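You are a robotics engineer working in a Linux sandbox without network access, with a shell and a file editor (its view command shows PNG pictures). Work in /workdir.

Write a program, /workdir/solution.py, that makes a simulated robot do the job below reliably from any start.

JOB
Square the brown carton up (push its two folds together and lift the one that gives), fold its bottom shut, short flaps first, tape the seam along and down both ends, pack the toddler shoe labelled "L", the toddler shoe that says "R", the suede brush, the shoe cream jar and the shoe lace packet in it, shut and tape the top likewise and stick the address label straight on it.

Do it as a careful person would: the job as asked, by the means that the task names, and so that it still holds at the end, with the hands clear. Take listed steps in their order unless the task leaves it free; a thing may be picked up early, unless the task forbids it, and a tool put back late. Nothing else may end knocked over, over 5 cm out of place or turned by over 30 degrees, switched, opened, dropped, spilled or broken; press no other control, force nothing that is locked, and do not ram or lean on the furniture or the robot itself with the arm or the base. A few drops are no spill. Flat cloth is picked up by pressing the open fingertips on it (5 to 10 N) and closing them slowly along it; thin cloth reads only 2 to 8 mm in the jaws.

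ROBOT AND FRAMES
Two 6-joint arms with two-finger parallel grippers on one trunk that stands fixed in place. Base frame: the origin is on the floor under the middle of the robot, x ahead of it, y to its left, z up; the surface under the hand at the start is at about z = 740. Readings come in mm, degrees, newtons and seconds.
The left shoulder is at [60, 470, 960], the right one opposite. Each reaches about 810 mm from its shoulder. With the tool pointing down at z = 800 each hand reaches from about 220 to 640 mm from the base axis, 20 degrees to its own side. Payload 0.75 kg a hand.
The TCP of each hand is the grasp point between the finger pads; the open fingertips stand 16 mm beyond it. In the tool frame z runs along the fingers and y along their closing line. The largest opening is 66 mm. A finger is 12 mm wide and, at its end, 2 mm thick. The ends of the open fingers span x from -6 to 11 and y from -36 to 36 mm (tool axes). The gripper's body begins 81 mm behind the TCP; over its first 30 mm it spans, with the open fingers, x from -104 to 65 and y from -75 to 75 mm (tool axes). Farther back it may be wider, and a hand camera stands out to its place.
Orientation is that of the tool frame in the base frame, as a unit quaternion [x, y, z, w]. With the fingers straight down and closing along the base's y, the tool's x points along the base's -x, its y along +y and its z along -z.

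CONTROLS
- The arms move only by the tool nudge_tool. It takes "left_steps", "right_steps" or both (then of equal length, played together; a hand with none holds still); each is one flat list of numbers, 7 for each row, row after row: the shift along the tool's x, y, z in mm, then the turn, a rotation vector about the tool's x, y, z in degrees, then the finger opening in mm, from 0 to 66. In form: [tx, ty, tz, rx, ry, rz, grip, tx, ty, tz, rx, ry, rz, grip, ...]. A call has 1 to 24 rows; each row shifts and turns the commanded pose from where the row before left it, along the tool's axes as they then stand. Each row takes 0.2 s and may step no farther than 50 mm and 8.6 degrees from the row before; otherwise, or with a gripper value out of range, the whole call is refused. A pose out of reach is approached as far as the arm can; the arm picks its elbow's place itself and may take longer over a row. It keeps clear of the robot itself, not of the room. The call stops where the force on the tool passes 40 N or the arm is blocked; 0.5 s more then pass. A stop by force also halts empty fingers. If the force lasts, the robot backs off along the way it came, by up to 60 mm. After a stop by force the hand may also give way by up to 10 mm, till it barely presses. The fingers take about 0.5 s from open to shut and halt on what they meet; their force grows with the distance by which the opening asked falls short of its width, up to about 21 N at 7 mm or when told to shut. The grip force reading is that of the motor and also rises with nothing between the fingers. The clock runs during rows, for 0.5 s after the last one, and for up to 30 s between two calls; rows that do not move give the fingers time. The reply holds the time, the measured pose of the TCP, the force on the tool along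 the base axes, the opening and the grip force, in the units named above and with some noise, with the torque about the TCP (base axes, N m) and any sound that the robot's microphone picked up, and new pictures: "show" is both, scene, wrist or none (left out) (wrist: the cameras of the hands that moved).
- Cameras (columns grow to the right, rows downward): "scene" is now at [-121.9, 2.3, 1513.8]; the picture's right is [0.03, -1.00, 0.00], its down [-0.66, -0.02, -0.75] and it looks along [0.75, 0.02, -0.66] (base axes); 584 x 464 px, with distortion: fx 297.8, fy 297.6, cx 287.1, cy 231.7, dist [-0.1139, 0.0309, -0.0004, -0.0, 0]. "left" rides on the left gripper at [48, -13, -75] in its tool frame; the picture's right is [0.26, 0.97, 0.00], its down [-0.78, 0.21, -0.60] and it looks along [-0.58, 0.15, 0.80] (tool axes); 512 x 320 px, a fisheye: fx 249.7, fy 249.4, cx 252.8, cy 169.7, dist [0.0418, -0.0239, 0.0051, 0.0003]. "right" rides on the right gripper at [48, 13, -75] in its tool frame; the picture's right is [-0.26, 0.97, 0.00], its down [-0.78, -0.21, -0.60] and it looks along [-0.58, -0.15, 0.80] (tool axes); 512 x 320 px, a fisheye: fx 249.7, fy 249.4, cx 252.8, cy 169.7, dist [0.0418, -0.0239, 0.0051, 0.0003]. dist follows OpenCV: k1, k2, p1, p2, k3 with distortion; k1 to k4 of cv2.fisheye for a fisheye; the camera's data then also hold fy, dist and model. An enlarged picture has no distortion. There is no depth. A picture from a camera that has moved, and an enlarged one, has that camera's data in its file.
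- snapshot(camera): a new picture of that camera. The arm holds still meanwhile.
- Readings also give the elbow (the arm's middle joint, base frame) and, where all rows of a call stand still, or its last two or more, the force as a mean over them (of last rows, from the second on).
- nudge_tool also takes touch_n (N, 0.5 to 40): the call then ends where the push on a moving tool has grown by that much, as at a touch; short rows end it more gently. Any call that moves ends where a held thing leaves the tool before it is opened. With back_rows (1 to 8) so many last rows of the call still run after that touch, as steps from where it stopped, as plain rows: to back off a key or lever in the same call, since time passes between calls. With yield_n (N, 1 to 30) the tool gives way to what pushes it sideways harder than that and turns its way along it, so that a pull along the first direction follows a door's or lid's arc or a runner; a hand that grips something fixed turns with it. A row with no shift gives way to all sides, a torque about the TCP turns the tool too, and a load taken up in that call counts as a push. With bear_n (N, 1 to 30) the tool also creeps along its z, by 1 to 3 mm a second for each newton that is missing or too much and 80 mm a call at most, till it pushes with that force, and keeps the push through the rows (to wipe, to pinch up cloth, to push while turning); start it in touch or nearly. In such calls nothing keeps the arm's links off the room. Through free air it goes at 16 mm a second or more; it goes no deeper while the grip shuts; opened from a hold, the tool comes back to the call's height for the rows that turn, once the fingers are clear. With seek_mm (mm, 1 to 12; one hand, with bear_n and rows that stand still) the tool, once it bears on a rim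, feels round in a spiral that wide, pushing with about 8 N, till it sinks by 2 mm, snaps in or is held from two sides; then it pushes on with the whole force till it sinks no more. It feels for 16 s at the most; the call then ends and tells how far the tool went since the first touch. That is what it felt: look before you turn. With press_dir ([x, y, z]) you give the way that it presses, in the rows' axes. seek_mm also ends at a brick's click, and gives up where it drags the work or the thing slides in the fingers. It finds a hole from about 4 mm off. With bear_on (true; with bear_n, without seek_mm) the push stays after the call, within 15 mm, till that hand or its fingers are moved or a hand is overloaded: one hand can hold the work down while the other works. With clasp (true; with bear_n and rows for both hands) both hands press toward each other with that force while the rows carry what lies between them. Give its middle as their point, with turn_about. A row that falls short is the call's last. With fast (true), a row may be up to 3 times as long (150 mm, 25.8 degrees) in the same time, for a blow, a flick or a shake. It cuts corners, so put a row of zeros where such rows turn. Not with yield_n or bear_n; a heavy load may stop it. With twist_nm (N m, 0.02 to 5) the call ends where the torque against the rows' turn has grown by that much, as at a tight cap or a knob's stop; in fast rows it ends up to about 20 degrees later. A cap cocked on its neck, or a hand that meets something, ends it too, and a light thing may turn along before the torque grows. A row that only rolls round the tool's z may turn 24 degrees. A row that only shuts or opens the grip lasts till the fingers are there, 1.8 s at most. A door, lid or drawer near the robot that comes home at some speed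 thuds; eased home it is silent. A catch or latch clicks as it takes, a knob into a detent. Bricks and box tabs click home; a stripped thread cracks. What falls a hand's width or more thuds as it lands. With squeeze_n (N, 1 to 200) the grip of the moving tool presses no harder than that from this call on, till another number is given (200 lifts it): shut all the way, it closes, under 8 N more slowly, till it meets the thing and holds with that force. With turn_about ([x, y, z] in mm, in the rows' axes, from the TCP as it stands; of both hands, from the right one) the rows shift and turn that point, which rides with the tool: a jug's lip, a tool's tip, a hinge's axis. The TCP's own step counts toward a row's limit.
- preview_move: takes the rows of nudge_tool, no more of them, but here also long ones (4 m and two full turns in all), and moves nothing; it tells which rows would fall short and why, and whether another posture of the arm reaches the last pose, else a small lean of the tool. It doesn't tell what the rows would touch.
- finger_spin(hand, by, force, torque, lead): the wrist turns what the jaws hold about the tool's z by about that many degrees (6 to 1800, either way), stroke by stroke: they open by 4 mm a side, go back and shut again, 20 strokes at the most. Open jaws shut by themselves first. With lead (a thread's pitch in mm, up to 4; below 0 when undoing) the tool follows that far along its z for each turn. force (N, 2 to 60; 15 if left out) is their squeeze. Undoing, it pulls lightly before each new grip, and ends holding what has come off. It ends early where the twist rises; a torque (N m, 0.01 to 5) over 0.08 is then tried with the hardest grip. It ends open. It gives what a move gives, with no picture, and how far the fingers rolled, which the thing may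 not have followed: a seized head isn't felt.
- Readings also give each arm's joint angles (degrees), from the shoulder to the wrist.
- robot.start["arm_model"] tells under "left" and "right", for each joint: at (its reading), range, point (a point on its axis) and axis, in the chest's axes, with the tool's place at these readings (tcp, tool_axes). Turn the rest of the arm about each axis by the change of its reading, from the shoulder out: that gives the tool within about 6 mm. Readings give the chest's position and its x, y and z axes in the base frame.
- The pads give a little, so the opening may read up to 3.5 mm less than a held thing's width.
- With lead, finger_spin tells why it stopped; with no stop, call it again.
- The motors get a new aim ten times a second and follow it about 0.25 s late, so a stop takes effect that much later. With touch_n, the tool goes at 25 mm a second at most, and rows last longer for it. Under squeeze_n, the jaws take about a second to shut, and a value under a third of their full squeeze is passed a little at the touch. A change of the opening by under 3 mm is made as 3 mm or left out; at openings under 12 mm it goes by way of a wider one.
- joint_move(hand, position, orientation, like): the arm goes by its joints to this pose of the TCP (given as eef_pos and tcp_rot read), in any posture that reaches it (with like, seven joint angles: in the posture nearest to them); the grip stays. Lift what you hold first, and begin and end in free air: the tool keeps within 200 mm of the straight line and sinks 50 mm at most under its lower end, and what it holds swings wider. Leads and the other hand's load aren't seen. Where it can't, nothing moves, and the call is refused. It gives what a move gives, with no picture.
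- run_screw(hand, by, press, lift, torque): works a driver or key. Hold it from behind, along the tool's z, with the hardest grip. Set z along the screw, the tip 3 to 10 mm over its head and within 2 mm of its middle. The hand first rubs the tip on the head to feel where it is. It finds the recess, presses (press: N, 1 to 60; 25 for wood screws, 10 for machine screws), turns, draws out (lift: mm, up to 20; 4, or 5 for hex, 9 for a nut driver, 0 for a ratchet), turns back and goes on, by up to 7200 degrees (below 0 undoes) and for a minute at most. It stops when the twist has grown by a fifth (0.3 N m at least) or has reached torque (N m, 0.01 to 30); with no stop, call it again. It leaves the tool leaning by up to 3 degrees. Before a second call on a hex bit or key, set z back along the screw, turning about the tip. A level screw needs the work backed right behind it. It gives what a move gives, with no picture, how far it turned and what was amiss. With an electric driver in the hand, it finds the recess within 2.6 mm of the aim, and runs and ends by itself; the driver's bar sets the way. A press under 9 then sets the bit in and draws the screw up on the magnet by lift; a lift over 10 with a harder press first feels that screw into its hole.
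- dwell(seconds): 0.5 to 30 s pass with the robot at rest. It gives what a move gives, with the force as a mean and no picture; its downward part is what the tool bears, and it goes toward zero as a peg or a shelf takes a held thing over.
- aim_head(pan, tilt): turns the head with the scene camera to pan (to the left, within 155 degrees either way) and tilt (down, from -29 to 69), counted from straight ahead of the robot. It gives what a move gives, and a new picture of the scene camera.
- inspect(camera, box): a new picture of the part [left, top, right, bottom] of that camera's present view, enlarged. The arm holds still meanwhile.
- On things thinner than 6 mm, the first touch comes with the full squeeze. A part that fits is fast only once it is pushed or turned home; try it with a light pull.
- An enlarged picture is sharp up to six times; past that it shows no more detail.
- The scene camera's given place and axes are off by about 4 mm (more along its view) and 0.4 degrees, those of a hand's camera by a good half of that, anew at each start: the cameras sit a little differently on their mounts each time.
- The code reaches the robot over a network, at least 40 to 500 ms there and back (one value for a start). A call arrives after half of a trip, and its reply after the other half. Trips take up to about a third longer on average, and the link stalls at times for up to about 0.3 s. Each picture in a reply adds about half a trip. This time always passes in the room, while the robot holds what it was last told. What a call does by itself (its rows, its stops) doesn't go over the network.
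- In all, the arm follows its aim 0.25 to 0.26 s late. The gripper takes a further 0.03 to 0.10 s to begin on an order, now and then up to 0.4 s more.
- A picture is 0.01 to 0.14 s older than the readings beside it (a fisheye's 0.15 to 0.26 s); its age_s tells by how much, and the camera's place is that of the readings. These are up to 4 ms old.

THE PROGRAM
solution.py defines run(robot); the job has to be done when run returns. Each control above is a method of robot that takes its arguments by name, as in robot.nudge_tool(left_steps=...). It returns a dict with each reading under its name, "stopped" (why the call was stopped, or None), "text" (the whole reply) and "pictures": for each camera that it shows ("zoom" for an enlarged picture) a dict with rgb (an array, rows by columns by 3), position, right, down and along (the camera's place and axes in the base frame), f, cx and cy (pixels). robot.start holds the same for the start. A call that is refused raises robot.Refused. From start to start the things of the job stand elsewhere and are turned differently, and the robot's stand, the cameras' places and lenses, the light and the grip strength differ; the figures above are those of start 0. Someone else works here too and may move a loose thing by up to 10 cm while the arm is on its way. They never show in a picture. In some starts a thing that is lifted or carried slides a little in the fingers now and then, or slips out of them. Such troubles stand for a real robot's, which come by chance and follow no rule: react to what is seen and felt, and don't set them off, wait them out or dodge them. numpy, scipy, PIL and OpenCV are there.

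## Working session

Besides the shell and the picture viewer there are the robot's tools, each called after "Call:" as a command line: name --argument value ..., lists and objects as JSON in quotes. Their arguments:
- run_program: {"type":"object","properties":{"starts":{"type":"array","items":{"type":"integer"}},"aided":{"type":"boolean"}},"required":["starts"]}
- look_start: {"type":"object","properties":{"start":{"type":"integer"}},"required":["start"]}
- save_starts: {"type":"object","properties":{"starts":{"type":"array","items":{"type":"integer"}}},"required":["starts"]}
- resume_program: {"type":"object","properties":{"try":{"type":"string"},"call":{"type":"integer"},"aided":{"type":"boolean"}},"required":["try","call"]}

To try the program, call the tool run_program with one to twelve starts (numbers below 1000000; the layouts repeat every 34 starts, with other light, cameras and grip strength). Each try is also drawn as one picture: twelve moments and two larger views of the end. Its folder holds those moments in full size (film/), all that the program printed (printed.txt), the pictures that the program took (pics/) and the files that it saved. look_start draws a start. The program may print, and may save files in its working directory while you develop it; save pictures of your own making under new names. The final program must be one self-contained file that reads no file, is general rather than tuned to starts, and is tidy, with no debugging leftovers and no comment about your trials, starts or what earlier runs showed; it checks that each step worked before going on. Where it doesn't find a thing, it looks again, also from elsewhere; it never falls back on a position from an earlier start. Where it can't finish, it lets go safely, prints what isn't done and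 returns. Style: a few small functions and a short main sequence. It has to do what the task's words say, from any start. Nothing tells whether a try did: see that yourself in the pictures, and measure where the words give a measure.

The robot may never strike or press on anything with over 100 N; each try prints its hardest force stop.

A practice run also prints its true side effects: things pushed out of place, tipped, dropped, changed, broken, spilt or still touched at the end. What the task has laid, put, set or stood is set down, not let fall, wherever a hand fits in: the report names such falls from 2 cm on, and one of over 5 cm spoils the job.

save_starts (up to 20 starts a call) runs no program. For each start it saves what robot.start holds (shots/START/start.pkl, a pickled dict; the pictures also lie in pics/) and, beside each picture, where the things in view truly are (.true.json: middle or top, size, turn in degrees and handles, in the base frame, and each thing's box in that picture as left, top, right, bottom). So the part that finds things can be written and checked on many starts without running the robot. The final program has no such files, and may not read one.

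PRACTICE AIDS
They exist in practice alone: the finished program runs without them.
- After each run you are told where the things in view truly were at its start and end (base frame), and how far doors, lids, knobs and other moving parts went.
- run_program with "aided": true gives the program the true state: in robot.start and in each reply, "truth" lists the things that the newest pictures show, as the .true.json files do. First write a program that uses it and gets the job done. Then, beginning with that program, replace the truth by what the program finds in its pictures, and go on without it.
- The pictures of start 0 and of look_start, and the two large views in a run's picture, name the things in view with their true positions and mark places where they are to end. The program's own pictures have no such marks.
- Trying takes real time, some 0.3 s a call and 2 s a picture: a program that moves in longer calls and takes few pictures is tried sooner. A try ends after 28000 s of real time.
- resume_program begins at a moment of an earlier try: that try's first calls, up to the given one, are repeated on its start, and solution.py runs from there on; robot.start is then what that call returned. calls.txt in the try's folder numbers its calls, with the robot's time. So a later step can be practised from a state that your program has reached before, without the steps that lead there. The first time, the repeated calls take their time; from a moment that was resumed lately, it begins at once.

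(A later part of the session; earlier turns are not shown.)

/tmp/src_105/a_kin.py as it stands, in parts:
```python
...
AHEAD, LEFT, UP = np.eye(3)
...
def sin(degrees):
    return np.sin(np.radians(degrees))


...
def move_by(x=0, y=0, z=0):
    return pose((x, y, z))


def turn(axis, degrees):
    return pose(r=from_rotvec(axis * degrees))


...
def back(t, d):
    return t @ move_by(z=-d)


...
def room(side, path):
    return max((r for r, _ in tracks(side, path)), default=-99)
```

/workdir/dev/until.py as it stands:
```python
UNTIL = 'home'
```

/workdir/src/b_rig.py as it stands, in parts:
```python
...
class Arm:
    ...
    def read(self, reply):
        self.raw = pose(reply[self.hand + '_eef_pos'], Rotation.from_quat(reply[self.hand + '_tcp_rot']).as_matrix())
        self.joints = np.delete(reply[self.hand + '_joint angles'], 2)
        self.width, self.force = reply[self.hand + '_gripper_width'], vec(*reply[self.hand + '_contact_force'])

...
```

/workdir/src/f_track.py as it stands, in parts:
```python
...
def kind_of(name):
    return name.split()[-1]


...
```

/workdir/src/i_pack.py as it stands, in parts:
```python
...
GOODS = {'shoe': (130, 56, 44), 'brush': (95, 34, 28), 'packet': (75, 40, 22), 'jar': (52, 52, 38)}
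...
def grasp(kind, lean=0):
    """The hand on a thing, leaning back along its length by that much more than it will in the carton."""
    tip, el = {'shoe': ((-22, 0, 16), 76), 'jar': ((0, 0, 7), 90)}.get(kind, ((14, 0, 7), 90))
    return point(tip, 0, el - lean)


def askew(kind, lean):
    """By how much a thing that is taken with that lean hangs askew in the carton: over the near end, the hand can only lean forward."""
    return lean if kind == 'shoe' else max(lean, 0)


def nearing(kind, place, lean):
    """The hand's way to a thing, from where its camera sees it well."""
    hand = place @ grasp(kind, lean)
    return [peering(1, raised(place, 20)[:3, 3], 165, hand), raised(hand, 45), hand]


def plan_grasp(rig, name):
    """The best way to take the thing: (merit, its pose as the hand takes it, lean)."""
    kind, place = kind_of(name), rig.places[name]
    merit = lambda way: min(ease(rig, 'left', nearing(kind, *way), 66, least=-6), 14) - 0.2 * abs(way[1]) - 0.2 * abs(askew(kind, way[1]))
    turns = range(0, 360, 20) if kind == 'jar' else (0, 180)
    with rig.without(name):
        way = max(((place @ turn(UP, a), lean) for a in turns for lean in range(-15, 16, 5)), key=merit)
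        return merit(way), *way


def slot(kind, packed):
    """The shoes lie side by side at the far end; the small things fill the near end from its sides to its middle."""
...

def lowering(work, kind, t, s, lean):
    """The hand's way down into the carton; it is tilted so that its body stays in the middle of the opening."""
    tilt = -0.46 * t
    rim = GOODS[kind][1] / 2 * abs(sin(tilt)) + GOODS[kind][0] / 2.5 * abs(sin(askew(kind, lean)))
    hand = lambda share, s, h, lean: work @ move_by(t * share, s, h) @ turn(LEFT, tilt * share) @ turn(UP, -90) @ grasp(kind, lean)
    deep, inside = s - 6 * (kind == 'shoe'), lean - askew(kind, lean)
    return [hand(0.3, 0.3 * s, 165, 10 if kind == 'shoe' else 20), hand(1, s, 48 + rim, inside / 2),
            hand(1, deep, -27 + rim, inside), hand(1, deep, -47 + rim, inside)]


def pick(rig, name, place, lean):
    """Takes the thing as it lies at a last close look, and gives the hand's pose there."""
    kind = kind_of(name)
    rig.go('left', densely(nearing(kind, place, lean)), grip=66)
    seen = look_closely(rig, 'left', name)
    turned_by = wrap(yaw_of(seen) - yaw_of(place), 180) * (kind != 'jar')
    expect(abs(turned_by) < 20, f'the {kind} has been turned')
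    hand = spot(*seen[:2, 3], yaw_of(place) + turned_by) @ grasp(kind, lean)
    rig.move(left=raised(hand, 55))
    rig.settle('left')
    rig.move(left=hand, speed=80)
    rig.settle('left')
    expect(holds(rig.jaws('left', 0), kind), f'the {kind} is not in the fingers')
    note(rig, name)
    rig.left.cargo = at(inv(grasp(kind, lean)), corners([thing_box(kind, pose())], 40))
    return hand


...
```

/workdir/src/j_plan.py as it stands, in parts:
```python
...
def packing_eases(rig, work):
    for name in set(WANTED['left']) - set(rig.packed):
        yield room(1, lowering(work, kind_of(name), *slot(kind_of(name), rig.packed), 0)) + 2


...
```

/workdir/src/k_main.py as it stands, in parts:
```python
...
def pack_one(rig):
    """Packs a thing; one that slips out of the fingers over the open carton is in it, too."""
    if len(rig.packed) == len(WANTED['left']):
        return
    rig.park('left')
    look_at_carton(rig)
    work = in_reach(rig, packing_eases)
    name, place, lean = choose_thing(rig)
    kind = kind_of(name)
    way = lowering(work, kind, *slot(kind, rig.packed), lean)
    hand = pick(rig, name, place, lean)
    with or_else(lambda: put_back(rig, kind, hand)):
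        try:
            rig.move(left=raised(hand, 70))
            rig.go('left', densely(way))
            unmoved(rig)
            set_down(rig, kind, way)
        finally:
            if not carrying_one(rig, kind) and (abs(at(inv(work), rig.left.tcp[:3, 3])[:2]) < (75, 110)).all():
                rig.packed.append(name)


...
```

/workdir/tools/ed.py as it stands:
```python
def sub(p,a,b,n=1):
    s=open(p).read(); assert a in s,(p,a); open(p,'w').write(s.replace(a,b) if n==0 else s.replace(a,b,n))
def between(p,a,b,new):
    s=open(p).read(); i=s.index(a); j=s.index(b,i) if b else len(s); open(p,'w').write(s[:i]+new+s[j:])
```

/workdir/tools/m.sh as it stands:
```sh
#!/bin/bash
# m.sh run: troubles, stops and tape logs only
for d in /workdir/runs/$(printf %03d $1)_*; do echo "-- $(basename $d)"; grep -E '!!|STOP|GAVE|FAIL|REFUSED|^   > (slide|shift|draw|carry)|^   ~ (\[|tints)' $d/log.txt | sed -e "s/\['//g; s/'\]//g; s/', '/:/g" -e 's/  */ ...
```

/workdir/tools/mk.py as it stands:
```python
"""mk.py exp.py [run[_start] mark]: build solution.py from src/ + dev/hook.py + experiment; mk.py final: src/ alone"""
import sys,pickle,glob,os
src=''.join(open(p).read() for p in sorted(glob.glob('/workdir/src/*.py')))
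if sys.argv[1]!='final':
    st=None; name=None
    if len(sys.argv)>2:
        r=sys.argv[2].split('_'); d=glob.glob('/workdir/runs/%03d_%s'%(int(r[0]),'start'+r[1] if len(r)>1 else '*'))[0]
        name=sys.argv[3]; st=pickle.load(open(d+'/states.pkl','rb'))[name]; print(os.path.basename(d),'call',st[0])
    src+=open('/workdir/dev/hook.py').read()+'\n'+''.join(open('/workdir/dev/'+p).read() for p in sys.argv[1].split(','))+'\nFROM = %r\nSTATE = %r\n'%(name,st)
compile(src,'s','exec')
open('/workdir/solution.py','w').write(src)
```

```bash
cd /workdir && python3 - <<'E'
exec(open('tools/ed.py').read())
p='src/i_pack.py'
between(p,"def askew(","def nearing(","")
sub(p,"- 0.2 * abs(way[1]) - 0.2 * abs(askew(kind, way[1]))","- 0.3 * abs(way[1]) - 0.1 * way[1] * (kind != 'shoe')")
between(p,"def lowering(","def pick(",'''def lowering(work, kind, t, s, lean, inside=0):
    """The hand's way down into the carton, where it leans by inside; it is tilted so that its body stays in the middle of the opening."""
    tilt, deep = -0.46 * t, s - 6 * (kind == 'shoe')
    rim = GOODS[kind][1] / 2 * abs(sin(tilt)) + GOODS[kind][0] / 2.5 * abs(sin(lean - inside))
    hand = lambda share, s, h, lean: work @ move_by(t * share, s, h) @ turn(LEFT, tilt * share) @ turn(UP, -90) @ grasp(kind, lean)
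    return [hand(0.3, 0.3 * s, 165, 10 if kind == 'shoe' else 20), hand(1, s, 48 + rim, inside / 2),
            hand(1, deep, -27 + rim, inside), hand(1, deep, -47 + rim, inside)]


def plan_lowering(work, kind, packed, lean):
    """The way that sets a thing down as level as the arm's reach allows; at the near end, the hand has no room to lean back."""
    forward = min(lean, 0) * (kind != 'shoe')
    return max((lowering(work, kind, *slot(kind, packed), lean, forward * k) for k in (1, 0.5, 0)), key=lambda way: min(room(1, way), 9))


''')
sub('src/k_main.py',"way = lowering(work, kind, *slot(kind, rig.packed), lean)","way = plan_lowering(work, kind, rig.packed, lean)")
sub('src/j_plan.py',"room(1, lowering(work, kind_of(name), *slot(kind_of(name), rig.packed), 0))","room(1, plan_lowering(work, kind_of(name), rig.packed, 0))")
E
(python3 tools/dry4.py $(seq 0 2 33) > /tmp/d0.txt 2>&1 &  python3 tools/dry4.py $(seq 1 2 33) > /tmp/d1.txt 2>&1; wait); cat /tmp/d0.txt /tmp/d1.txt | sed -E 's/label \[[^]]*\] az[0-9]+ \[[^]]*\]//' | cut -c1-220
```

```text
0 t757 cpu10 jar(760 372) pinch:5 
2 fold_lying/l/stand:-8 t772 cpu9 slide shift 
4 fold_lying/r/stand:-2 t778 cpu10 slide shift 
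6 fold_lying/l/stand:-2 fold_lying/r/stand:-2 draw_in/l/carton:-1 t810 cpu16 slide shift packet(690 264) pinch:13 brush(564 72) rake:5 
8 t763 cpu13 slide jar(709 463) pinch:13 
10 t816 cpu18 shift jar(675 202) pinch:10 brush(623 100) rake:6 brush(559 141) rake:16 
12 t749 cpu10 slide 
14 t744 cpu10 slide 
16 fold_lying/r/stand:-3 t763 cpu10 shift 
18 t769 cpu13 shift brush(655 150) pinch:13 
20 t760 cpu11 packet(706 307) pinch:13 
22 t738 cpu10 
24 t765 cpu11 slide brush(624 122) rake:8 
26 t755 cpu14 slide shift 
28 t780 cpu11 shift slide 
30 t761 cpu11 packet(679 367) pinch:16 
32 fold_lying/l/stand:-1 t753 cpu11 slide 
1 t797 cpu13 slide shift jar(688 317) pinch:13 
3 t776 cpu11 jar(646 190) pinch:13 packet(730 298) pinch:7 
5 t728 cpu12 slide 
7 t715 cpu13 
9 t743 cpu11 slide 
11 t769 cpu11 brush(641 346) rake:15 jar(717 429) pinch:11 
13 t723 cpu11 
15 fold_lying/l/stand:-4 t749 cpu10 packet(612 243) rake:15 
17 draw_in/l/lim:0 t841 cpu17 slide shift other shoe(789 499) pinch:8 brush(712 225) rake:2 brush(640 252) rake:16 
19 t779 cpu13 shift brush(627 211) pinch:16 
21 t773 cpu13 slide shift 
23 t764 cpu11 slide brush(659 282) rake:14 
25 t781 cpu11 shift jar(713 240) pinch:8 
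27 slide_flat/l/stand:0 fold_lying/l/stand:-2 fold_lying/r/stand:-1 t733 cpu10 slide 
29 take_label/r/stand:-7 lay_label/r/stand:-9 t771 cpu12 shift slide 
31 t773 cpu12 slide brush(695 306) pinch:10 
33 t761 cpu12 jar(624 152) pinch:13 
```

```bash
cd /workdir && python3 tools/mk.py u.py,until.py && rm -rf /tmp/src_114 && cp -r src /tmp/src_114
```

```text
(no output)
```

Call:
run_program --starts '[1034,1036,1003,1038,1039,1040,1041,1042]' --aided true

```text
start 1034: the program ran to its end; ended at 924 s after 465 calls; force stops 0; side effects: none; picture: runs/114_start1034/film.png
truly, at the start (base frame, mm): brown carton middle [441.0, 100.0, 742.0], turned -90.0 degrees; toddler shoe middle [371.0, 385.0, 762.0], turned 0.0 degrees; brown carton inside top [396.0, 100.0, 828.0], turned -90.0 degrees; toddler shoe middle [524.0, 276.0, 762.0], turned 19.0 degrees; suede brush middle [663.0, 342.0, 754.0], turned -45.0 degrees; shoe cream jar middle [418.0, 470.0, 759.0], turned -177.0 degrees; shoe lace packet middle [545.0, 447.0, 751.0], turned -123.0 degrees; address label middle [511.0, -450.0, 815.0], turned -90.0 degrees; brown carton back bottom flap middle [347.0, -70.0, 752.0], turned to 0.0 degrees (shut 90.0, open 0.0); brown carton front bottom flap middle [347.0, 100.0, 742.0], turned to 0.0 degrees (shut 90.0, open 0.0); brown carton back wall middle [441.0, -70.0, 752.0], turned to 178.0 degrees (shut 90.0, open 0.0); brown carton left bottom flap middle [351.0, 135.0, 749.0], turned to 0.0 degrees (shut 90.0, open 0.0); brown carton left wall middle [441.0, 135.0, 749.0], turned to 2.0 degrees (shut 90.0, open 0.0); brown carton back top flap middle [535.0, -70.0, 752.0], turned to 0.0 degrees (shut 90.0, open 0.0); brown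 carton front top flap middle [535.0, 100.0, 742.0], turned to 0.0 degrees (shut 90.0, open 0.0); brown carton left top flap middle [531.0, 135.0, 749.0], turned to 0.0 degrees (shut 90.0, open 0.0)
truly, at the end (base frame, mm): brown carton middle [364.0, -95.0, 792.0], turned 150.0 degrees; suede brush middle [316.0, -39.0, 761.0], turned 150.0 degrees; shoe lace packet middle [343.0, 6.0, 758.0], turned 150.0 degrees; address label middle [403.0, -63.0, 845.0], turned -119.0 degrees; label feeder middle [537.0, -450.0, 777.0], turned -90.0 degrees; red tape gun middle [458.0, -301.0, 769.0], turned 4.0 degrees
truly, parts that move: brown carton back bottom flap turns from 90 (shut) to 0 (open) degrees: 0 at the start, -2.5 to 90.3 on the way, 90 at the end; brown carton front bottom flap turns from 90 (shut) to 0 (open) degrees: 0 at the start, -1.8 to 90.3 on the way, 90 at the end; brown carton back wall turns from 90 (shut) to 0 (open) degrees: 178 at the start, 87.8 to 178 on the way, 92.3 at the end; brown carton left bottom flap turns from 90 (shut) to 0 (open) degrees: 0 at the start, 0 to 116.3 on the way, 89.7 at the end; brown carton left wall turns from 90 (shut) to 0 (open) degrees: 2 at the start, 2 to 92.2 on the way, 87.7 at the end; brown carton back top flap turns from 90 (shut) to 0 (open) degrees: 0 at the start, -0.3 to 90.3 on the way, 90.2 at the end; brown carton front top flap turns from 90 (shut) to 0 (open) degrees: 0 at the start, -1.6 to 90.3 on the way, 90.2 at the end; brown carton left top flap turns from 90 (shut) to 0 (open) degrees: 0 at the start, 0 to 117.3 on the way, 90 at the end

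start 1036: the program ran to its end; ended at 640 s after 406 calls; force stops 1, the hardest at 44 N; side effects: none; picture: runs/114_start1036/film.png
truly, at the start (base frame, mm): brown carton middle [389.0, 17.0, 742.0], turned -92.0 degrees; toddler shoe middle [383.0, 346.0, 762.0], turned -18.0 degrees; brown carton inside top [344.0, 18.0, 828.0], turned -92.0 degrees; toddler shoe middle [383.0, 211.0, 762.0], turned 157.0 degrees; suede brush middle [559.0, 191.0, 754.0], turned -103.0 degrees; shoe cream jar middle [645.0, 308.0, 759.0], turned -124.0 degrees; shoe lace packet middle [527.0, 397.0, 751.0], turned 84.0 degrees; address label middle [558.0, -517.0, 815.0], turned -120.0 degrees; brown carton back bottom flap middle [288.0, -150.0, 752.0], turned to 0.0 degrees (shut 90.0, open 0.0); brown carton front bottom flap middle [295.0, 20.0, 742.0], turned to 0.0 degrees (shut 90.0, open 0.0); brown carton back wall middle [382.0, -153.0, 752.0], turned to 178.0 degrees (shut 90.0, open 0.0); brown carton left bottom flap middle [300.0, 55.0, 749.0], turned to 0.0 degrees (shut 90.0, open 0.0); brown carton left wall middle [390.0, 52.0, 749.0], turned to 2.0 degrees (shut 90.0, open 0.0); brown carton back top flap middle [476.0, -157.0, 752.0], turned to 0.0 degrees (shut 90.0, open 0.0); brown carton front top flap middle [483.0, 13.0, 742.0], turned to 0.0 degrees (shut 90.0, open 0.0); brown carton left top flap middle [480.0, 48.0, 749.0], turned to 0.0 degrees (shut 90.0, open 0.0)
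truly, at the end (base frame, mm): brown carton middle [344.0, -86.0, 792.0], turned 153.0 degrees; toddler shoe middle [443.0, 2.0, 769.0], turned -32.0 degrees; brown carton inside top [383.0, -8.0, 748.0], turned 153.0 degrees; toddler shoe middle [412.0, -60.0, 769.0], turned 150.0 degrees; suede brush middle [300.0, -20.0, 761.0], turned 155.0 degrees; shoe cream jar middle [361.0, 48.0, 766.0], turned 89.0 degrees; shoe lace packet middle [527.0, 397.0, 751.0], turned 84.0 degrees; address label middle [558.0, -517.0, 815.0], turned -120.0 degrees; red tape gun middle [491.0, -348.0, 769.0], turned 4.0 degrees; label feeder middle [580.0, -530.0, 777.0], turned -120.0 degrees; brown carton front top flap middle [344.0, -86.0, 886.0], turned to -0.9 degrees (shut 90.0, open 0.0)
truly, parts that move: brown carton back bottom flap turns from 90 (shut) to 0 (open) degrees: 0 at the start, -2.6 to 90.3 on the way, 90.1 at the end; brown carton front bottom flap turns from 90 (shut) to 0 (open) degrees: 0 at the start, -1.9 to 90.3 on the way, 90.1 at the end; brown carton back wall turns from 90 (shut) to 0 (open) degrees: 178 at the start, 83.3 to 178 on the way, 92.3 at the end; brown carton left bottom flap turns from 90 (shut) to 0 (open) degrees: 0 at the start, 0 to 118.2 on the way, 89.8 at the end; brown carton left wall turns from 90 (shut) to 0 (open) degrees: 2 at the start, 2 to 96.7 on the way, 87.7 at the end; brown carton back top flap turns from 90 (shut) to 0 (open) degrees: 0 at the start, 0 to 3.6 on the way, 1.1 at the end; brown carton front top flap turns from 90 (shut) to 0 (open) degrees: 0 at the start, -3.3 to 2.9 on the way, -0.9 at the end; brown carton left top flap turns from 90 (shut) to 0 (open) degrees: 0 at the start, 0 to 0.2 on the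 way, 0.1 at the end

start 1003: the program ran to its end; ended at 1475 s after 710 calls; force stops 0; side effects: none; picture: runs/114_start1003/film.png
truly, at the start (base frame, mm): brown carton middle [487.0, 167.0, 742.0], turned -83.0 degrees; toddler shoe middle [472.0, 487.0, 762.0], turned -13.0 degrees; brown carton inside top [442.0, 161.0, 828.0], turned -83.0 degrees; toddler shoe middle [789.0, 498.0, 762.0], turned -165.0 degrees; suede brush middle [712.0, 224.0, 754.0], turned -114.0 degrees; shoe cream jar middle [647.0, 489.0, 759.0], turned 27.0 degrees; shoe lace packet middle [510.0, 348.0, 751.0], turned -4.0 degrees; address label middle [565.0, -377.0, 815.0], turned -82.0 degrees; brown carton left bottom flap middle [393.0, 191.0, 749.0], turned to 0.0 degrees (shut 90.0, open 0.0); brown carton left wall middle [482.0, 202.0, 749.0], turned to 2.0 degrees (shut 90.0, open 0.0); brown carton front bottom flap middle [393.0, 155.0, 742.0], turned to 0.0 degrees (shut 90.0, open 0.0); brown carton back bottom flap middle [415.0, -13.0, 752.0], turned to 0.0 degrees (shut 90.0, open 0.0); brown carton right bottom flap middle [423.0, -48.0, 745.0], turned to -0.0 degrees (shut 90.0, open 0.0); brown carton left top flap middle [571.0, 213.0, 749.0], turned to 0.0 degrees (shut 90.0, open 0.0); brown carton back wall middle [508.0, -1.0, 752.0], turned to 178.0 degrees (shut 90.0, open 0.0); brown carton front top flap middle [580.0, 179.0, 742.0], turned to 0.0 degrees (shut 90.0, open 0.0)
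truly, at the end (base frame, mm): brown carton middle [376.0, -83.0, 792.0], turned 155.0 degrees; suede brush middle [355.0, 25.0, 761.0], turned 155.0 degrees; shoe cream jar middle [340.0, -35.0, 766.0], turned 149.0 degrees; address label middle [395.0, -42.0, 845.0], turned -114.0 degrees; label feeder middle [591.0, -373.0, 777.0], turned -82.0 degrees
truly, parts that move: brown carton left bottom flap turns from 90 (shut) to 0 (open) degrees: 0 at the start, 0 to 114.3 on the way, 89.7 at the end; brown carton left wall turns from 90 (shut) to 0 (open) degrees: 2 at the start, 2 to 91.4 on the way, 87.7 at the end; brown carton front bottom flap turns from 90 (shut) to 0 (open) degrees: 0 at the start, -2 to 90.3 on the way, 90 at the end; brown carton back bottom flap turns from 90 (shut) to 0 (open) degrees: 0 at the start, -2.5 to 90.3 on the way, 90 at the end; brown carton right bottom flap turns from 90 (shut) to 0 (open) degrees: -0 at the start, -0 to 115.8 on the way, 89.7 at the end; brown carton left top flap turns from 90 (shut) to 0 (open) degrees: 0 at the start, 0 to 118.3 on the way, 89.9 at the end; brown carton back wall turns from 90 (shut) to 0 (open) degrees: 178 at the start, 88.6 to 178 on the way, 92.3 at the end; brown carton front top flap turns from 90 (shut) to 0 (open) degrees: 0 at the start, -2.8 to 90.3 on the way, 90.2 at the end

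start 1038: the program ran to its end; ended at 1027 s after 530 calls; force stops 0; side effects: none; picture: runs/114_start1038/film.png
truly, at the start (base frame, mm): brown carton middle [443.0, 7.0, 742.0], turned -101.0 degrees; toddler shoe middle [316.0, 316.0, 762.0], turned 21.0 degrees; brown carton inside top [400.0, 16.0, 828.0], turned -101.0 degrees; toddler shoe middle [344.0, 214.0, 762.0], turned -2.0 degrees; suede brush middle [655.0, 150.0, 754.0], turned 149.0 degrees; shoe cream jar middle [483.0, 209.0, 759.0], turned -144.0 degrees; shoe lace packet middle [584.0, 358.0, 751.0], turned 87.0 degrees; address label middle [444.0, -560.0, 815.0], turned -98.0 degrees; brown carton back bottom flap middle [318.0, -141.0, 752.0], turned to 0.0 degrees (shut 90.0, open 0.0); brown carton back wall middle [410.0, -160.0, 752.0], turned to 178.0 degrees (shut 90.0, open 0.0); brown carton front bottom flap middle [351.0, 25.0, 742.0], turned to 0.0 degrees (shut 90.0, open 0.0); brown carton left bottom flap middle [362.0, 59.0, 749.0], turned to 0.0 degrees (shut 90.0, open 0.0); brown carton left wall middle [450.0, 41.0, 749.0], turned to 2.0 degrees (shut 90.0, open 0.0); brown carton back top flap middle [502.0, -178.0, 752.0], turned to 0.0 degrees (shut 90.0, open 0.0); brown carton front top flap middle [535.0, -12.0, 742.0], turned to 0.0 degrees (shut 90.0, open 0.0); brown carton left top flap middle [538.0, 24.0, 749.0], turned to 0.0 degrees (shut 90.0, open 0.0)
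truly, at the end (base frame, mm): brown carton middle [349.0, -96.0, 792.0], turned 151.0 degrees; suede brush middle [337.0, 21.0, 761.0], turned -29.0 degrees; shoe cream jar middle [315.0, -45.0, 766.0], turned -174.0 degrees; address label middle [384.0, -38.0, 845.0], turned -29.0 degrees; red tape gun middle [413.0, -394.0, 769.0], turned 7.0 degrees; label feeder middle [470.0, -563.0, 777.0], turned -98.0 degrees; fan grille middle [398.0, 708.0, 752.0], turned -90.0 degrees; timer knob middle [483.0, 658.0, 750.0], turned -140.0 degrees; shoe nozzle middle [534.0, 731.0, 789.0], turned -82.0 degrees
truly, parts that move: brown carton back bottom flap turns from 90 (shut) to 0 (open) degrees: 0 at the start, -3.5 to 90.3 on the way, 90 at the end; brown carton back wall turns from 90 (shut) to 0 (open) degrees: 178 at the start, 82.8 to 178 on the way, 92.3 at the end; brown carton front bottom flap turns from 90 (shut) to 0 (open) degrees: 0 at the start, -2 to 90.3 on the way, 90 at the end; brown carton left bottom flap turns from 90 (shut) to 0 (open) degrees: 0 at the start, 0 to 113 on the way, 89.7 at the end; brown carton left wall turns from 90 (shut) to 0 (open) degrees: 2 at the start, 2 to 97.2 on the way, 87.7 at the end; brown carton back top flap turns from 90 (shut) to 0 (open) degrees: 0 at the start, -0.2 to 90.3 on the way, 90.2 at the end; brown carton front top flap turns from 90 (shut) to 0 (open) degrees: 0 at the start, -2.7 to 90.3 on the way, 90.2 at the end; brown carton left top flap turns from 90 (shut) to 0 (open) degrees: 0 at the start, 0 to 119.7 on the way, 90 at the end

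start 1039: the program ran to its end; ended at 514 s after 262 calls; force stops 0; side effects: pc shoe r is still touched; picture: runs/114_start1039/film.png
truly, at the start (base frame, mm): brown carton middle [430.0, -10.0, 742.0], turned -100.0 degrees; toddler shoe middle [366.0, 306.0, 762.0], turned -3.0 degrees; brown carton inside top [386.0, -3.0, 828.0], turned -100.0 degrees; toddler shoe middle [350.0, 192.0, 762.0], turned -10.0 degrees; suede brush middle [627.0, 211.0, 754.0], turned -73.0 degrees; shoe cream jar middle [625.0, 339.0, 759.0], turned 15.0 degrees; shoe lace packet middle [547.0, 274.0, 751.0], turned -93.0 degrees; address label middle [414.0, -578.0, 815.0], turned -99.0 degrees; brown carton back bottom flap middle [308.0, -161.0, 752.0], turned to 0.0 degrees (shut 90.0, open 0.0); brown carton front bottom flap middle [338.0, 6.0, 742.0], turned to 0.0 degrees (shut 90.0, open 0.0); brown carton left bottom flap middle [348.0, 40.0, 749.0], turned to 0.0 degrees (shut 90.0, open 0.0); brown carton back wall middle [400.0, -178.0, 752.0], turned to 178.0 degrees (shut 90.0, open 0.0); brown carton left wall middle [436.0, 24.0, 749.0], turned to 2.0 degrees (shut 90.0, open 0.0); brown carton back top flap middle [493.0, -194.0, 752.0], turned to 0.0 degrees (shut 90.0, open 0.0); brown carton left top flap middle [525.0, 9.0, 749.0], turned to 0.0 degrees (shut 90.0, open 0.0); brown carton front top flap middle [522.0, -27.0, 742.0], turned to 0.0 degrees (shut 90.0, open 0.0)
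truly, at the end (base frame, mm): brown carton middle [345.0, -101.0, 792.0], turned 153.0 degrees; toddler shoe middle [366.0, 306.0, 762.0], turned -3.0 degrees; brown carton inside top [385.0, -24.0, 748.0], turned 153.0 degrees; toddler shoe middle [555.0, 43.0, 1080.0], turned -145.0 degrees; suede brush middle [627.0, 211.0, 754.0], turned -73.0 degrees; shoe cream jar middle [625.0, 339.0, 759.0], turned 15.0 degrees; shoe lace packet middle [547.0, 274.0, 751.0], turned -93.0 degrees; address label middle [414.0, -578.0, 815.0], turned -99.0 degrees; brown carton back top flap middle [418.0, 55.0, 886.0], turned to 1.4 degrees (shut 90.0, open 0.0); brown carton left top flap middle [491.0, -78.0, 882.0], turned to 0.0 degrees (shut 90.0, open 0.0); brown carton front top flap middle [346.0, -101.0, 886.0], turned to 0.8 degrees (shut 90.0, open 0.0); brown carton back wall middle [419.0, 56.0, 792.0], turned to 92.3 degrees (shut 90.0, open 0.0); brown carton left wall middle [491.0, -78.0, 792.0], turned to 87.7 degrees (shut 90.0, open 0.0); brown carton right top flap middle [274.0, 33.0, 882.0], turned to -0.0 degrees (shut 90.0, open 0.0); label feeder middle [440.0, -583.0, 777.0], turned -99.0 degrees; carton leaflet middle [743.0, -79.0, 873.0], turned -93.0 degrees
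truly, parts that move: brown carton back bottom flap turns from 90 (shut) to 0 (open) degrees: 0 at the start, -2.5 to 90.3 on the way, 90.2 at the end; brown carton front bottom flap turns from 90 (shut) to 0 (open) degrees: 0 at the start, -2.1 to 90.3 on the way, 90.1 at the end; brown carton left bottom flap turns from 90 (shut) to 0 (open) degrees: 0 at the start, 0 to 118.6 on the way, 89.9 at the end; brown carton back wall turns from 90 (shut) to 0 (open) degrees: 178 at the start, 83.4 to 178 on the way, 92.3 at the end; brown carton left wall turns from 90 (shut) to 0 (open) degrees: 2 at the start, 2 to 96.6 on the way, 87.7 at the end; brown carton back top flap turns from 90 (shut) to 0 (open) degrees: 0 at the start, 0 to 2.4 on the way, 1.4 at the end; brown carton left top flap turns from 90 (shut) to 0 (open) degrees: 0 at the start, 0 to 0 on the way, 0 at the end; brown carton front top flap turns from 90 (shut) to 0 (open) degrees: 0 at the start, -2.1 to 3.5 on the way, 0.8 at the end

start 1040: the program ran to its end; ended at 884 s after 500 calls; force stops 0; side effects: none; picture: runs/114_start1040/film.png
truly, at the start (base frame, mm): brown carton middle [476.0, 123.0, 742.0], turned -86.0 degrees; toddler shoe middle [401.0, 458.0, 762.0], turned 1.0 degrees; brown carton inside top [431.0, 121.0, 828.0], turned -86.0 degrees; toddler shoe middle [411.0, 307.0, 762.0], turned -12.0 degrees; suede brush middle [598.0, 312.0, 754.0], turned 35.0 degrees; shoe cream jar middle [542.0, 537.0, 759.0], turned -61.0 degrees; shoe lace packet middle [706.0, 307.0, 751.0], turned 142.0 degrees; address label middle [386.0, -451.0, 815.0], turned -82.0 degrees; brown carton back bottom flap middle [393.0, -52.0, 752.0], turned to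 0.0 degrees (shut 90.0, open 0.0); brown carton back wall middle [486.0, -46.0, 752.0], turned to 178.0 degrees (shut 90.0, open 0.0); brown carton front bottom flap middle [382.0, 118.0, 742.0], turned to 0.0 degrees (shut 90.0, open 0.0); brown carton left bottom flap middle [384.0, 153.0, 749.0], turned to 0.0 degrees (shut 90.0, open 0.0); brown carton left wall middle [474.0, 158.0, 749.0], turned to 2.0 degrees (shut 90.0, open 0.0); brown carton back top flap middle [580.0, -40.0, 752.0], turned to 0.0 degrees (shut 90.0, open 0.0); brown carton left top flap middle [564.0, 164.0, 749.0], turned to 0.0 degrees (shut 90.0, open 0.0); red tape gun middle [442.0, -270.0, 769.0], turned -4.0 degrees
truly, at the end (base frame, mm): brown carton middle [375.0, -111.0, 792.0], turned 150.0 degrees; brown carton inside top [418.0, -36.0, 748.0], turned 150.0 degrees; suede brush middle [327.0, -55.0, 761.0], turned 146.0 degrees; shoe lace packet middle [352.0, -8.0, 758.0], turned -29.0 degrees; address label middle [399.0, -72.0, 845.0], turned -119.0 degrees; label feeder middle [412.0, -448.0, 777.0], turned -82.0 degrees; red tape gun middle [449.0, -287.0, 769.0], turned 1.0 degrees
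truly, parts that move: brown carton back bottom flap turns from 90 (shut) to 0 (open) degrees: 0 at the start, -2.5 to 90.3 on the way, 90 at the end; brown carton back wall turns from 90 (shut) to 0 (open) degrees: 178 at the start, 87.9 to 178 on the way, 92.3 at the end; brown carton front bottom flap turns from 90 (shut) to 0 (open) degrees: 0 at the start, -1.8 to 90.3 on the way, 90 at the end; brown carton left bottom flap turns from 90 (shut) to 0 (open) degrees: 0 at the start, 0 to 120.8 on the way, 89.7 at the end; brown carton left wall turns from 90 (shut) to 0 (open) degrees: 2 at the start, 2 to 92.1 on the way, 87.7 at the end; brown carton back top flap turns from 90 (shut) to 0 (open) degrees: 0 at the start, 0 to 90.3 on the way, 90.2 at the end; brown carton left top flap turns from 90 (shut) to 0 (open) degrees: 0 at the start, 0 to 118.4 on the way, 89.9 at the end; brown carton front top flap turns from 90 (shut) to 0 (open) degrees: 0 at the start, -3.2 to 90.4 on the way, 90.2 at the end

start 1041: the program ran to its end; ended at 1235 s after 573 calls; force stops 0; side effects: none; picture: runs/114_start1041/film.png
truly, at the start (base frame, mm): brown carton middle [334.0, 26.0, 742.0], turned -93.0 degrees; toddler shoe middle [319.0, 361.0, 762.0], turned -11.0 degrees; brown carton inside top [289.0, 28.0, 828.0], turned -93.0 degrees; toddler shoe middle [432.0, 228.0, 762.0], turned -20.0 degrees; suede brush middle [583.0, 221.0, 754.0], turned 65.0 degrees; shoe cream jar middle [586.0, 416.0, 759.0], turned 91.0 degrees; shoe lace packet middle [494.0, 435.0, 751.0], turned -28.0 degrees; address label middle [435.0, -532.0, 815.0], turned -111.0 degrees; brown carton back wall middle [326.0, -144.0, 752.0], turned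 to 178.0 degrees (shut 90.0, open 0.0); brown carton back top flap middle [419.0, -148.0, 752.0], turned to 0.0 degrees (shut 90.0, open 0.0); brown carton left wall middle [336.0, 61.0, 749.0], turned to 2.0 degrees (shut 90.0, open 0.0); brown carton back bottom flap middle [232.0, -139.0, 752.0], turned to 0.0 degrees (shut 90.0, open 0.0); brown carton front top flap middle [428.0, 21.0, 742.0], turned to 0.0 degrees (shut 90.0, open 0.0); brown carton left top flap middle [426.0, 57.0, 749.0], turned to 0.0 degrees (shut 90.0, open 0.0); brown carton front bottom flap middle [240.0, 31.0, 742.0], turned to 0.0 degrees (shut 90.0, open 0.0); brown carton left bottom flap middle [246.0, 66.0, 749.0], turned to 0.0 degrees (shut 90.0, open 0.0)
truly, at the end (base frame, mm): brown carton middle [359.0, -115.0, 792.0], turned 151.0 degrees; suede brush middle [310.0, -60.0, 761.0], turned 148.0 degrees; shoe lace packet middle [334.0, -13.0, 758.0], turned 151.0 degrees; address label middle [397.0, -81.0, 845.0], turned -118.0 degrees; label feeder middle [460.0, -542.0, 777.0], turned -111.0 degrees; red tape gun middle [456.0, -355.0, 769.0], turned 11.0 degrees; timer knob middle [483.0, 708.0, 750.0], turned -140.0 degrees; fan grille middle [398.0, 758.0, 752.0], turned -90.0 degrees
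truly, parts that move: brown carton back wall turns from 90 (shut) to 0 (open) degrees: 178 at the start, 88.5 to 178 on the way, 92.3 at the end; brown carton back top flap turns from 90 (shut) to 0 (open) degrees: 0 at the start, -1.2 to 90.3 on the way, 90.1 at the end; brown carton left wall turns from 90 (shut) to 0 (open) degrees: 2 at the start, 2 to 91.5 on the way, 87.7 at the end; brown carton back bottom flap turns from 90 (shut) to 0 (open) degrees: 0 at the start, -2.5 to 90.3 on the way, 90 at the end; brown carton front top flap turns from 90 (shut) to 0 (open) degrees: 0 at the start, -1.8 to 90.3 on the way, 90.2 at the end; brown carton left top flap turns from 90 (shut) to 0 (open) degrees: 0 at the start, 0 to 119.3 on the way, 89.9 at the end; brown carton front bottom flap turns from 90 (shut) to 0 (open) degrees: 0 at the start, -1.8 to 90.3 on the way, 90 at the end; brown carton left bottom flap turns from 90 (shut) to 0 (open) degrees: 0 at the start, 0 to 122 on the way, 89.7 at the end

start 1042: the program ran to its end; ended at 940 s after 457 calls; force stops 0; side effects: none; picture: runs/114_start1042/film.png
truly, at the start (base frame, mm): brown carton middle [406.0, 71.0, 742.0], turned -89.0 degrees; toddler shoe middle [349.0, 369.0, 762.0], turned -9.0 degrees; brown carton inside top [362.0, 70.0, 828.0], turned -89.0 degrees; toddler shoe middle [366.0, 276.0, 762.0], turned 0.0 degrees; suede brush middle [504.0, 261.0, 754.0], turned -102.0 degrees; shoe cream jar middle [492.0, 434.0, 759.0], turned 140.0 degrees; shoe lace packet middle [605.0, 307.0, 751.0], turned 111.0 degrees; address label middle [601.0, -538.0, 815.0], turned -60.0 degrees; brown carton back bottom flap middle [316.0, -101.0, 752.0],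 turned to 0.0 degrees (shut 90.0, open 0.0); brown carton back wall middle [410.0, -99.0, 752.0], turned to 178.0 degrees (shut 90.0, open 0.0); brown carton front bottom flap middle [313.0, 69.0, 742.0], turned to 0.0 degrees (shut 90.0, open 0.0); brown carton left bottom flap middle [316.0, 104.0, 749.0], turned to 0.0 degrees (shut 90.0, open 0.0); brown carton left wall middle [406.0, 106.0, 749.0], turned to 2.0 degrees (shut 90.0, open 0.0); brown carton back top flap middle [504.0, -97.0, 752.0], turned to 0.0 degrees (shut 90.0, open 0.0); brown carton front top flap middle [500.0, 73.0, 742.0], turned to 0.0 degrees (shut 90.0, open 0.0); brown carton left top flap middle [496.0, 108.0, 749.0], turned to 0.0 degrees (shut 90.0, open 0.0)
truly, at the end (base frame, mm): brown carton middle [372.0, -111.0, 792.0], turned 151.0 degrees; suede brush middle [322.0, -53.0, 761.0], turned 145.0 degrees; shoe lace packet middle [349.0, -12.0, 758.0], turned -29.0 degrees; address label middle [404.0, -54.0, 845.0], turned -29.0 degrees; red tape gun middle [508.0, -318.0, 769.0], turned 5.0 degrees; label feeder middle [624.0, -526.0, 777.0], turned -60.0 degrees
truly, parts that move: brown carton back bottom flap turns from 90 (shut) to 0 (open) degrees: 0 at the start, -2.5 to 90.3 on the way, 90 at the end; brown carton back wall turns from 90 (shut) to 0 (open) degrees: 178 at the start, 87.9 to 178 on the way, 92.3 at the end; brown carton front bottom flap turns from 90 (shut) to 0 (open) degrees: 0 at the start, -1.8 to 90.3 on the way, 90 at the end; brown carton left bottom flap turns from 90 (shut) to 0 (open) degrees: 0 at the start, 0 to 119 on the way, 89.7 at the end; brown carton left wall turns from 90 (shut) to 0 (open) degrees: 2 at the start,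 2 to 92.1 on the way, 87.7 at the end; brown carton back top flap turns from 90 (shut) to 0 (open) degrees: 0 at the start, 0 to 90.3 on the way, 90.2 at the end; brown carton front top flap turns from 90 (shut) to 0 (open) degrees: 0 at the start, -2.3 to 90.3 on the way, 90.2 at the end; brown carton left top flap turns from 90 (shut) to 0 (open) degrees: 0 at the start, 0 to 118.9 on the way, 89.9 at the end
```

```bash
cd /workdir && W=170 tools/m.sh 114 | sed -E 's/; T ([0-9-]+ ){12}[0-9-]+//g' | sed -E 's/^ ~ \[.*\| \| (r+S?r?[^ ]*) \| \| \[.*\] \| \| (.*) \| \| S \|.*/ ~ \1 .. \2/'; for s in 1036 1039; do echo; tail -22 runs/114_start$s/log.txt | cut -c1-200; done
```

```text
-- 114_start1003
slide_flat (483 167 7) (430 167 5);
 !! square the carton up: the folds do not give
shift_gun (585 -207 -2) (499 -237 6);
 ~ rr(25) .. |
 T 0 0; T 50 53;
 !! tape the bottom: a part of the seam is without tape
carry;
 ~ rr(25) .. | Sr
 T 1 1; T 49 54;
 !! tape the bottom: a part of the seam is without tape
carry;
 ~ rr(25) .. r | r
 T 46 44; T 50 54;carry;draw_in other shoe;draw_in brush;draw_in brush;carry;
 ~ rr(25) .. r | r
 T 41 36; T 62 65;shift_gun (500 -223 9) (585 -208 -2);
-- 114_start1034
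slide_flat (439 101 0) (430 81 0);
 ~ [0 -2 -1 0] | | rr(24) | | [3 -1 -2 2] | | rrr | rrr | | [1 0 -3 0] | | r(23) | r(24) | (23) | S | [3 0 -2 -1]
 T 39 36; T 63 67;carry;
 ~ rr(24) .. r | r
 T 51 47; T 71 73;
-- 114_start1036
 ~ rr(24) .. r | r
 T 51 48; T 56 59;carry;
 #227 STOP dev_main:attempt:pack_one:move stopped in row 3 (left hand): the held thing left the tool; the commanded pose is now the measured one
 !! pack the first thing: stopped in row 3 (left hand): the held thing left the tool; the commanded pose is now the measured one
 #322 STOP pack_one:set_down:settle:move stopped in row 2 (left hand): the force on the tool passed its limit at 44 N (the readings are from after the stop); the commande
 !! pack the fourth thing: stopped in row 2 (left hand): the force on the tool passed its limit at 44 N (the readings are from after the stop); the commanded pose is now 
 #327 STOP attempt:withdraw:let_go:move stopped in row 12 (left hand): the force on the tool changed by as much as was asked; the commanded pose now lies on the row's lin
 !! pack the fourth thing: not to be found: jar
 !! pack the fourth thing: not to be found: jar
 !! pack the fourth thing: not to be found: jar
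 !! pack the fourth thing: not to be found: jar
GAVE UP pack4
-- 114_start1038
shift_gun (410 -397 7) (426 -356 -9);
 ~ [3 -1 0 0] | | r(26) | | [9 1 0 1] | | rrr | rrr | | [7 3 -1 0] | | r(24) | (24) | (24) | S | [11 2 4 0]
 T 59 55; T 54 56;carry;
 #237 STOP dev_main:attempt:pack_one:move stopped in row 3 (left hand): the held thing left the tool; the commanded pose is now the measured one
 !! pack the first thing: stopped in row 3 (left hand): the held thing left the tool; the commanded pose is now the measured one
draw_in brush;
 ~ [3 0 0 0] | | r(26) | | [8 2 2 1] | | rrr | rrr | | [7 4 1 0] | | r(24) | (24) | (23) | S | [13 3 14 0]
 T 68 67; T 53 56;shift_gun (423 -363 -9) (410 -397 7);
-- 114_start1039
shift_gun (433 -381 12) (454 -319 -12);
 ~ r(26) .. r | r
 T 42 39; T 45 47;carry;
 REFUSED joint_move it found no way there; nothing moved
 REFUSED joint_move it found no way there; nothing moved
 REFUSED joint_move it found no way there; nothing moved
 REFUSED joint_move it found no way there; nothing moved
 !! pack the first thing: joint_move was refused: it found no way there; nothing moved
 REFUSED joint_move it found no way there; nothing moved
 REFUSED joint_move it found no way there; nothing moved
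 !! pack the first thing: joint_move was refused: it found no way there; nothing moved
 REFUSED joint_move it found no way there; nothing moved
 REFUSED joint_move it found no way there; nothing moved
 !! pack the first thing: joint_move was refused: it found no way there; nothing moved
 REFUSED joint_move it found no way there; nothing moved
 REFUSED joint_move it found no way there; nothing moved
 !! pack the first thing: joint_move was refused: it found no way there; nothing moved
 REFUSED joint_move it found no way there; nothing moved
 REFUSED joint_move it found no way there; nothing moved
 !! pack the first thing: joint_move was refused: it found no way there; nothing moved
 REFUSED joint_move it found no way there; nothing moved
GAVE UP pack1
 REFUSED joint_move it found no way there; nothing moved
-- 114_start1040
 ~ rr(24) .. r | r
 T 53 49; T 61 63;carry;
 !! pack the fourth thing: the jar is not where it was
draw_in packet;
 ~ [5 -19 -8 0] | [4 -16 -7 0]
 !! tape the top: the tape gun has slid toward the fingertips
 ~ rr(24) .. r | r
 T 67 61; T 68 68;
-- 114_start1041
slide_flat (332 28 -3) (415 28 0);shift_gun (455 -354 11) (467 -312 -5);
 #169 STOP tape_seam:take_gun:lift_gun:move stopped in row 9 (right hand): the held thing left the tool; the commanded pose is now the measured one
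 !! tape the bottom: stopped in row 9 (right hand): the held thing left the tool; the commanded pose is now the measured one
 ~ rr(25) .. |
 T 1 0; T 39 38;
 !! tape the bottom: a part of the seam is without tape
carry;
 ~ rr(26) .. r | r(23)
 T 65 63; T 40 40;carry;
 ~ [0 -3 0 0] | | r(26) | r | [5 -1 -3 1] | | rrr | rrr | | [4 1 -3 0] | | r | rSr | | S | [7 1 0 0]
 T 71 61; T 55 61;shift_gun (465 -318 -3) (455 -354 11);
-- 114_start1042
 ~ rr(25) .. r | r
 T 49 45; T 58 64;carry;
 ~ rr(24) .. r | r
 T 54 49; T 66 67;

   n ['take_stock'] packet (526 396 85) moved 2 err [-0.6  0.6  1.1]
   n ['take_stock'] packet (524 393 85) moved 3 err [-3.4  1.8  1.4]
   n ['take_stock'] packet (526 393 85) moved 1 err [-4.1  0.3  0.7]
  !! Trouble while trying to pack the fourth thing: not to be found: jar
   f ['_run_code', 'look_at_carton'] a 0.87 (382 -7 63) moved 0 err [ 0.3 -2.4  0.3] [0 0 0 0] sh 2.4
   f ['pack_one', 'look_at_carton'] a 0.87 (382 -8 63) moved 0 err [ 0.3 -2.5  0.3] [0 0 0 0] sh 2.3
   n ['take_stock'] packet (528 395 85) moved 3 err [-1.  -1.4  0.7]
   n ['take_stock'] packet (524 394 84) moved 3 err [-2.8  1.8 -0.2]
   n ['take_stock'] packet (526 396 85) moved 2 err [-0.5  0.6  1.4]
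   n ['take_stock'] packet (524 394 85) moved 2 err [-2.9  2.1  1. ]
   n ['take_stock'] packet (525 393 85) moved 1 err [-3.9  0.6  0.6]
  !! Trouble while trying to pack the fourth thing: not to be found: jar
   f ['_run_code', 'look_at_carton'] a 0.87 (382 -7 63) moved 0 err [ 0.3 -2.4  0.3] [0 0 0 0] sh 2.3
   f ['pack_one', 'look_at_carton'] a 0.86 (382 -7 63) moved 0 err [ 0.3 -2.5  0.3] [0 0 0 0] sh 2.3
   n ['take_stock'] packet (528 395 85) moved 3 err [-0.9 -1.4  0.6]
   n ['take_stock'] packet (524 394 84) moved 3 err [-3.1  2.   0.1]
   n ['take_stock'] packet (526 396 85) moved 3 err [-0.3  0.5  1.2]
   n ['take_stock'] packet (524 394 85) moved 3 err [-3.1  2.   1. ]
   n ['take_stock'] packet (526 393 84) moved 1 err [-3.8  0.3  0. ]
  !! Trouble while trying to pack the fourth thing: not to be found: jar
GAVE UP pack4
== end call 406 t 640.2 real 1004 cpu 44

   REFUSED joint_move it found no way there; nothing moved
  !! Trouble while trying to pack the first thing: joint_move was refused: it found no way there; nothing moved
   REFUSED joint_move it found no way there; nothing moved
   f ['_run_code', 'look_at_carton'] a 0.78 (383 -24 63) moved 0 err [-1.3 -3.9 -0. ] [0 0 0 0] sh 2.7
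   REFUSED joint_move it found no way there; nothing moved
  !! Trouble while trying to pack the first thing: joint_move was refused: it found no way there; nothing moved
   REFUSED joint_move it found no way there; nothing moved
   f ['_run_code', 'look_at_carton'] a 0.78 (383 -24 63) moved 0 err [-1.3 -3.9 -0. ] [0 0 0 0] sh 2.7
   REFUSED joint_move it found no way there; nothing moved
  !! Trouble while trying to pack the first thing: joint_move was refused: it found no way there; nothing moved
   REFUSED joint_move it found no way there; nothing moved
   f ['_run_code', 'look_at_carton'] a 0.78 (383 -24 63) moved 0 err [-1.3 -3.9 -0. ] [0 0 0 0] sh 2.7
   REFUSED joint_move it found no way there; nothing moved
  !! Trouble while trying to pack the first thing: joint_move was refused: it found no way there; nothing moved
   REFUSED joint_move it found no way there; nothing moved
   f ['_run_code', 'look_at_carton'] a 0.78 (383 -24 63) moved 0 err [-1.2 -3.9 -0. ] [0 0 0 0] sh 2.7
   REFUSED joint_move it found no way there; nothing moved
  !! Trouble while trying to pack the first thing: joint_move was refused: it found no way there; nothing moved
   REFUSED joint_move it found no way there; nothing moved
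GAVE UP pack1
   REFUSED joint_move it found no way there; nothing moved
== end call 248 t 514.2 real 796 cpu 49
```

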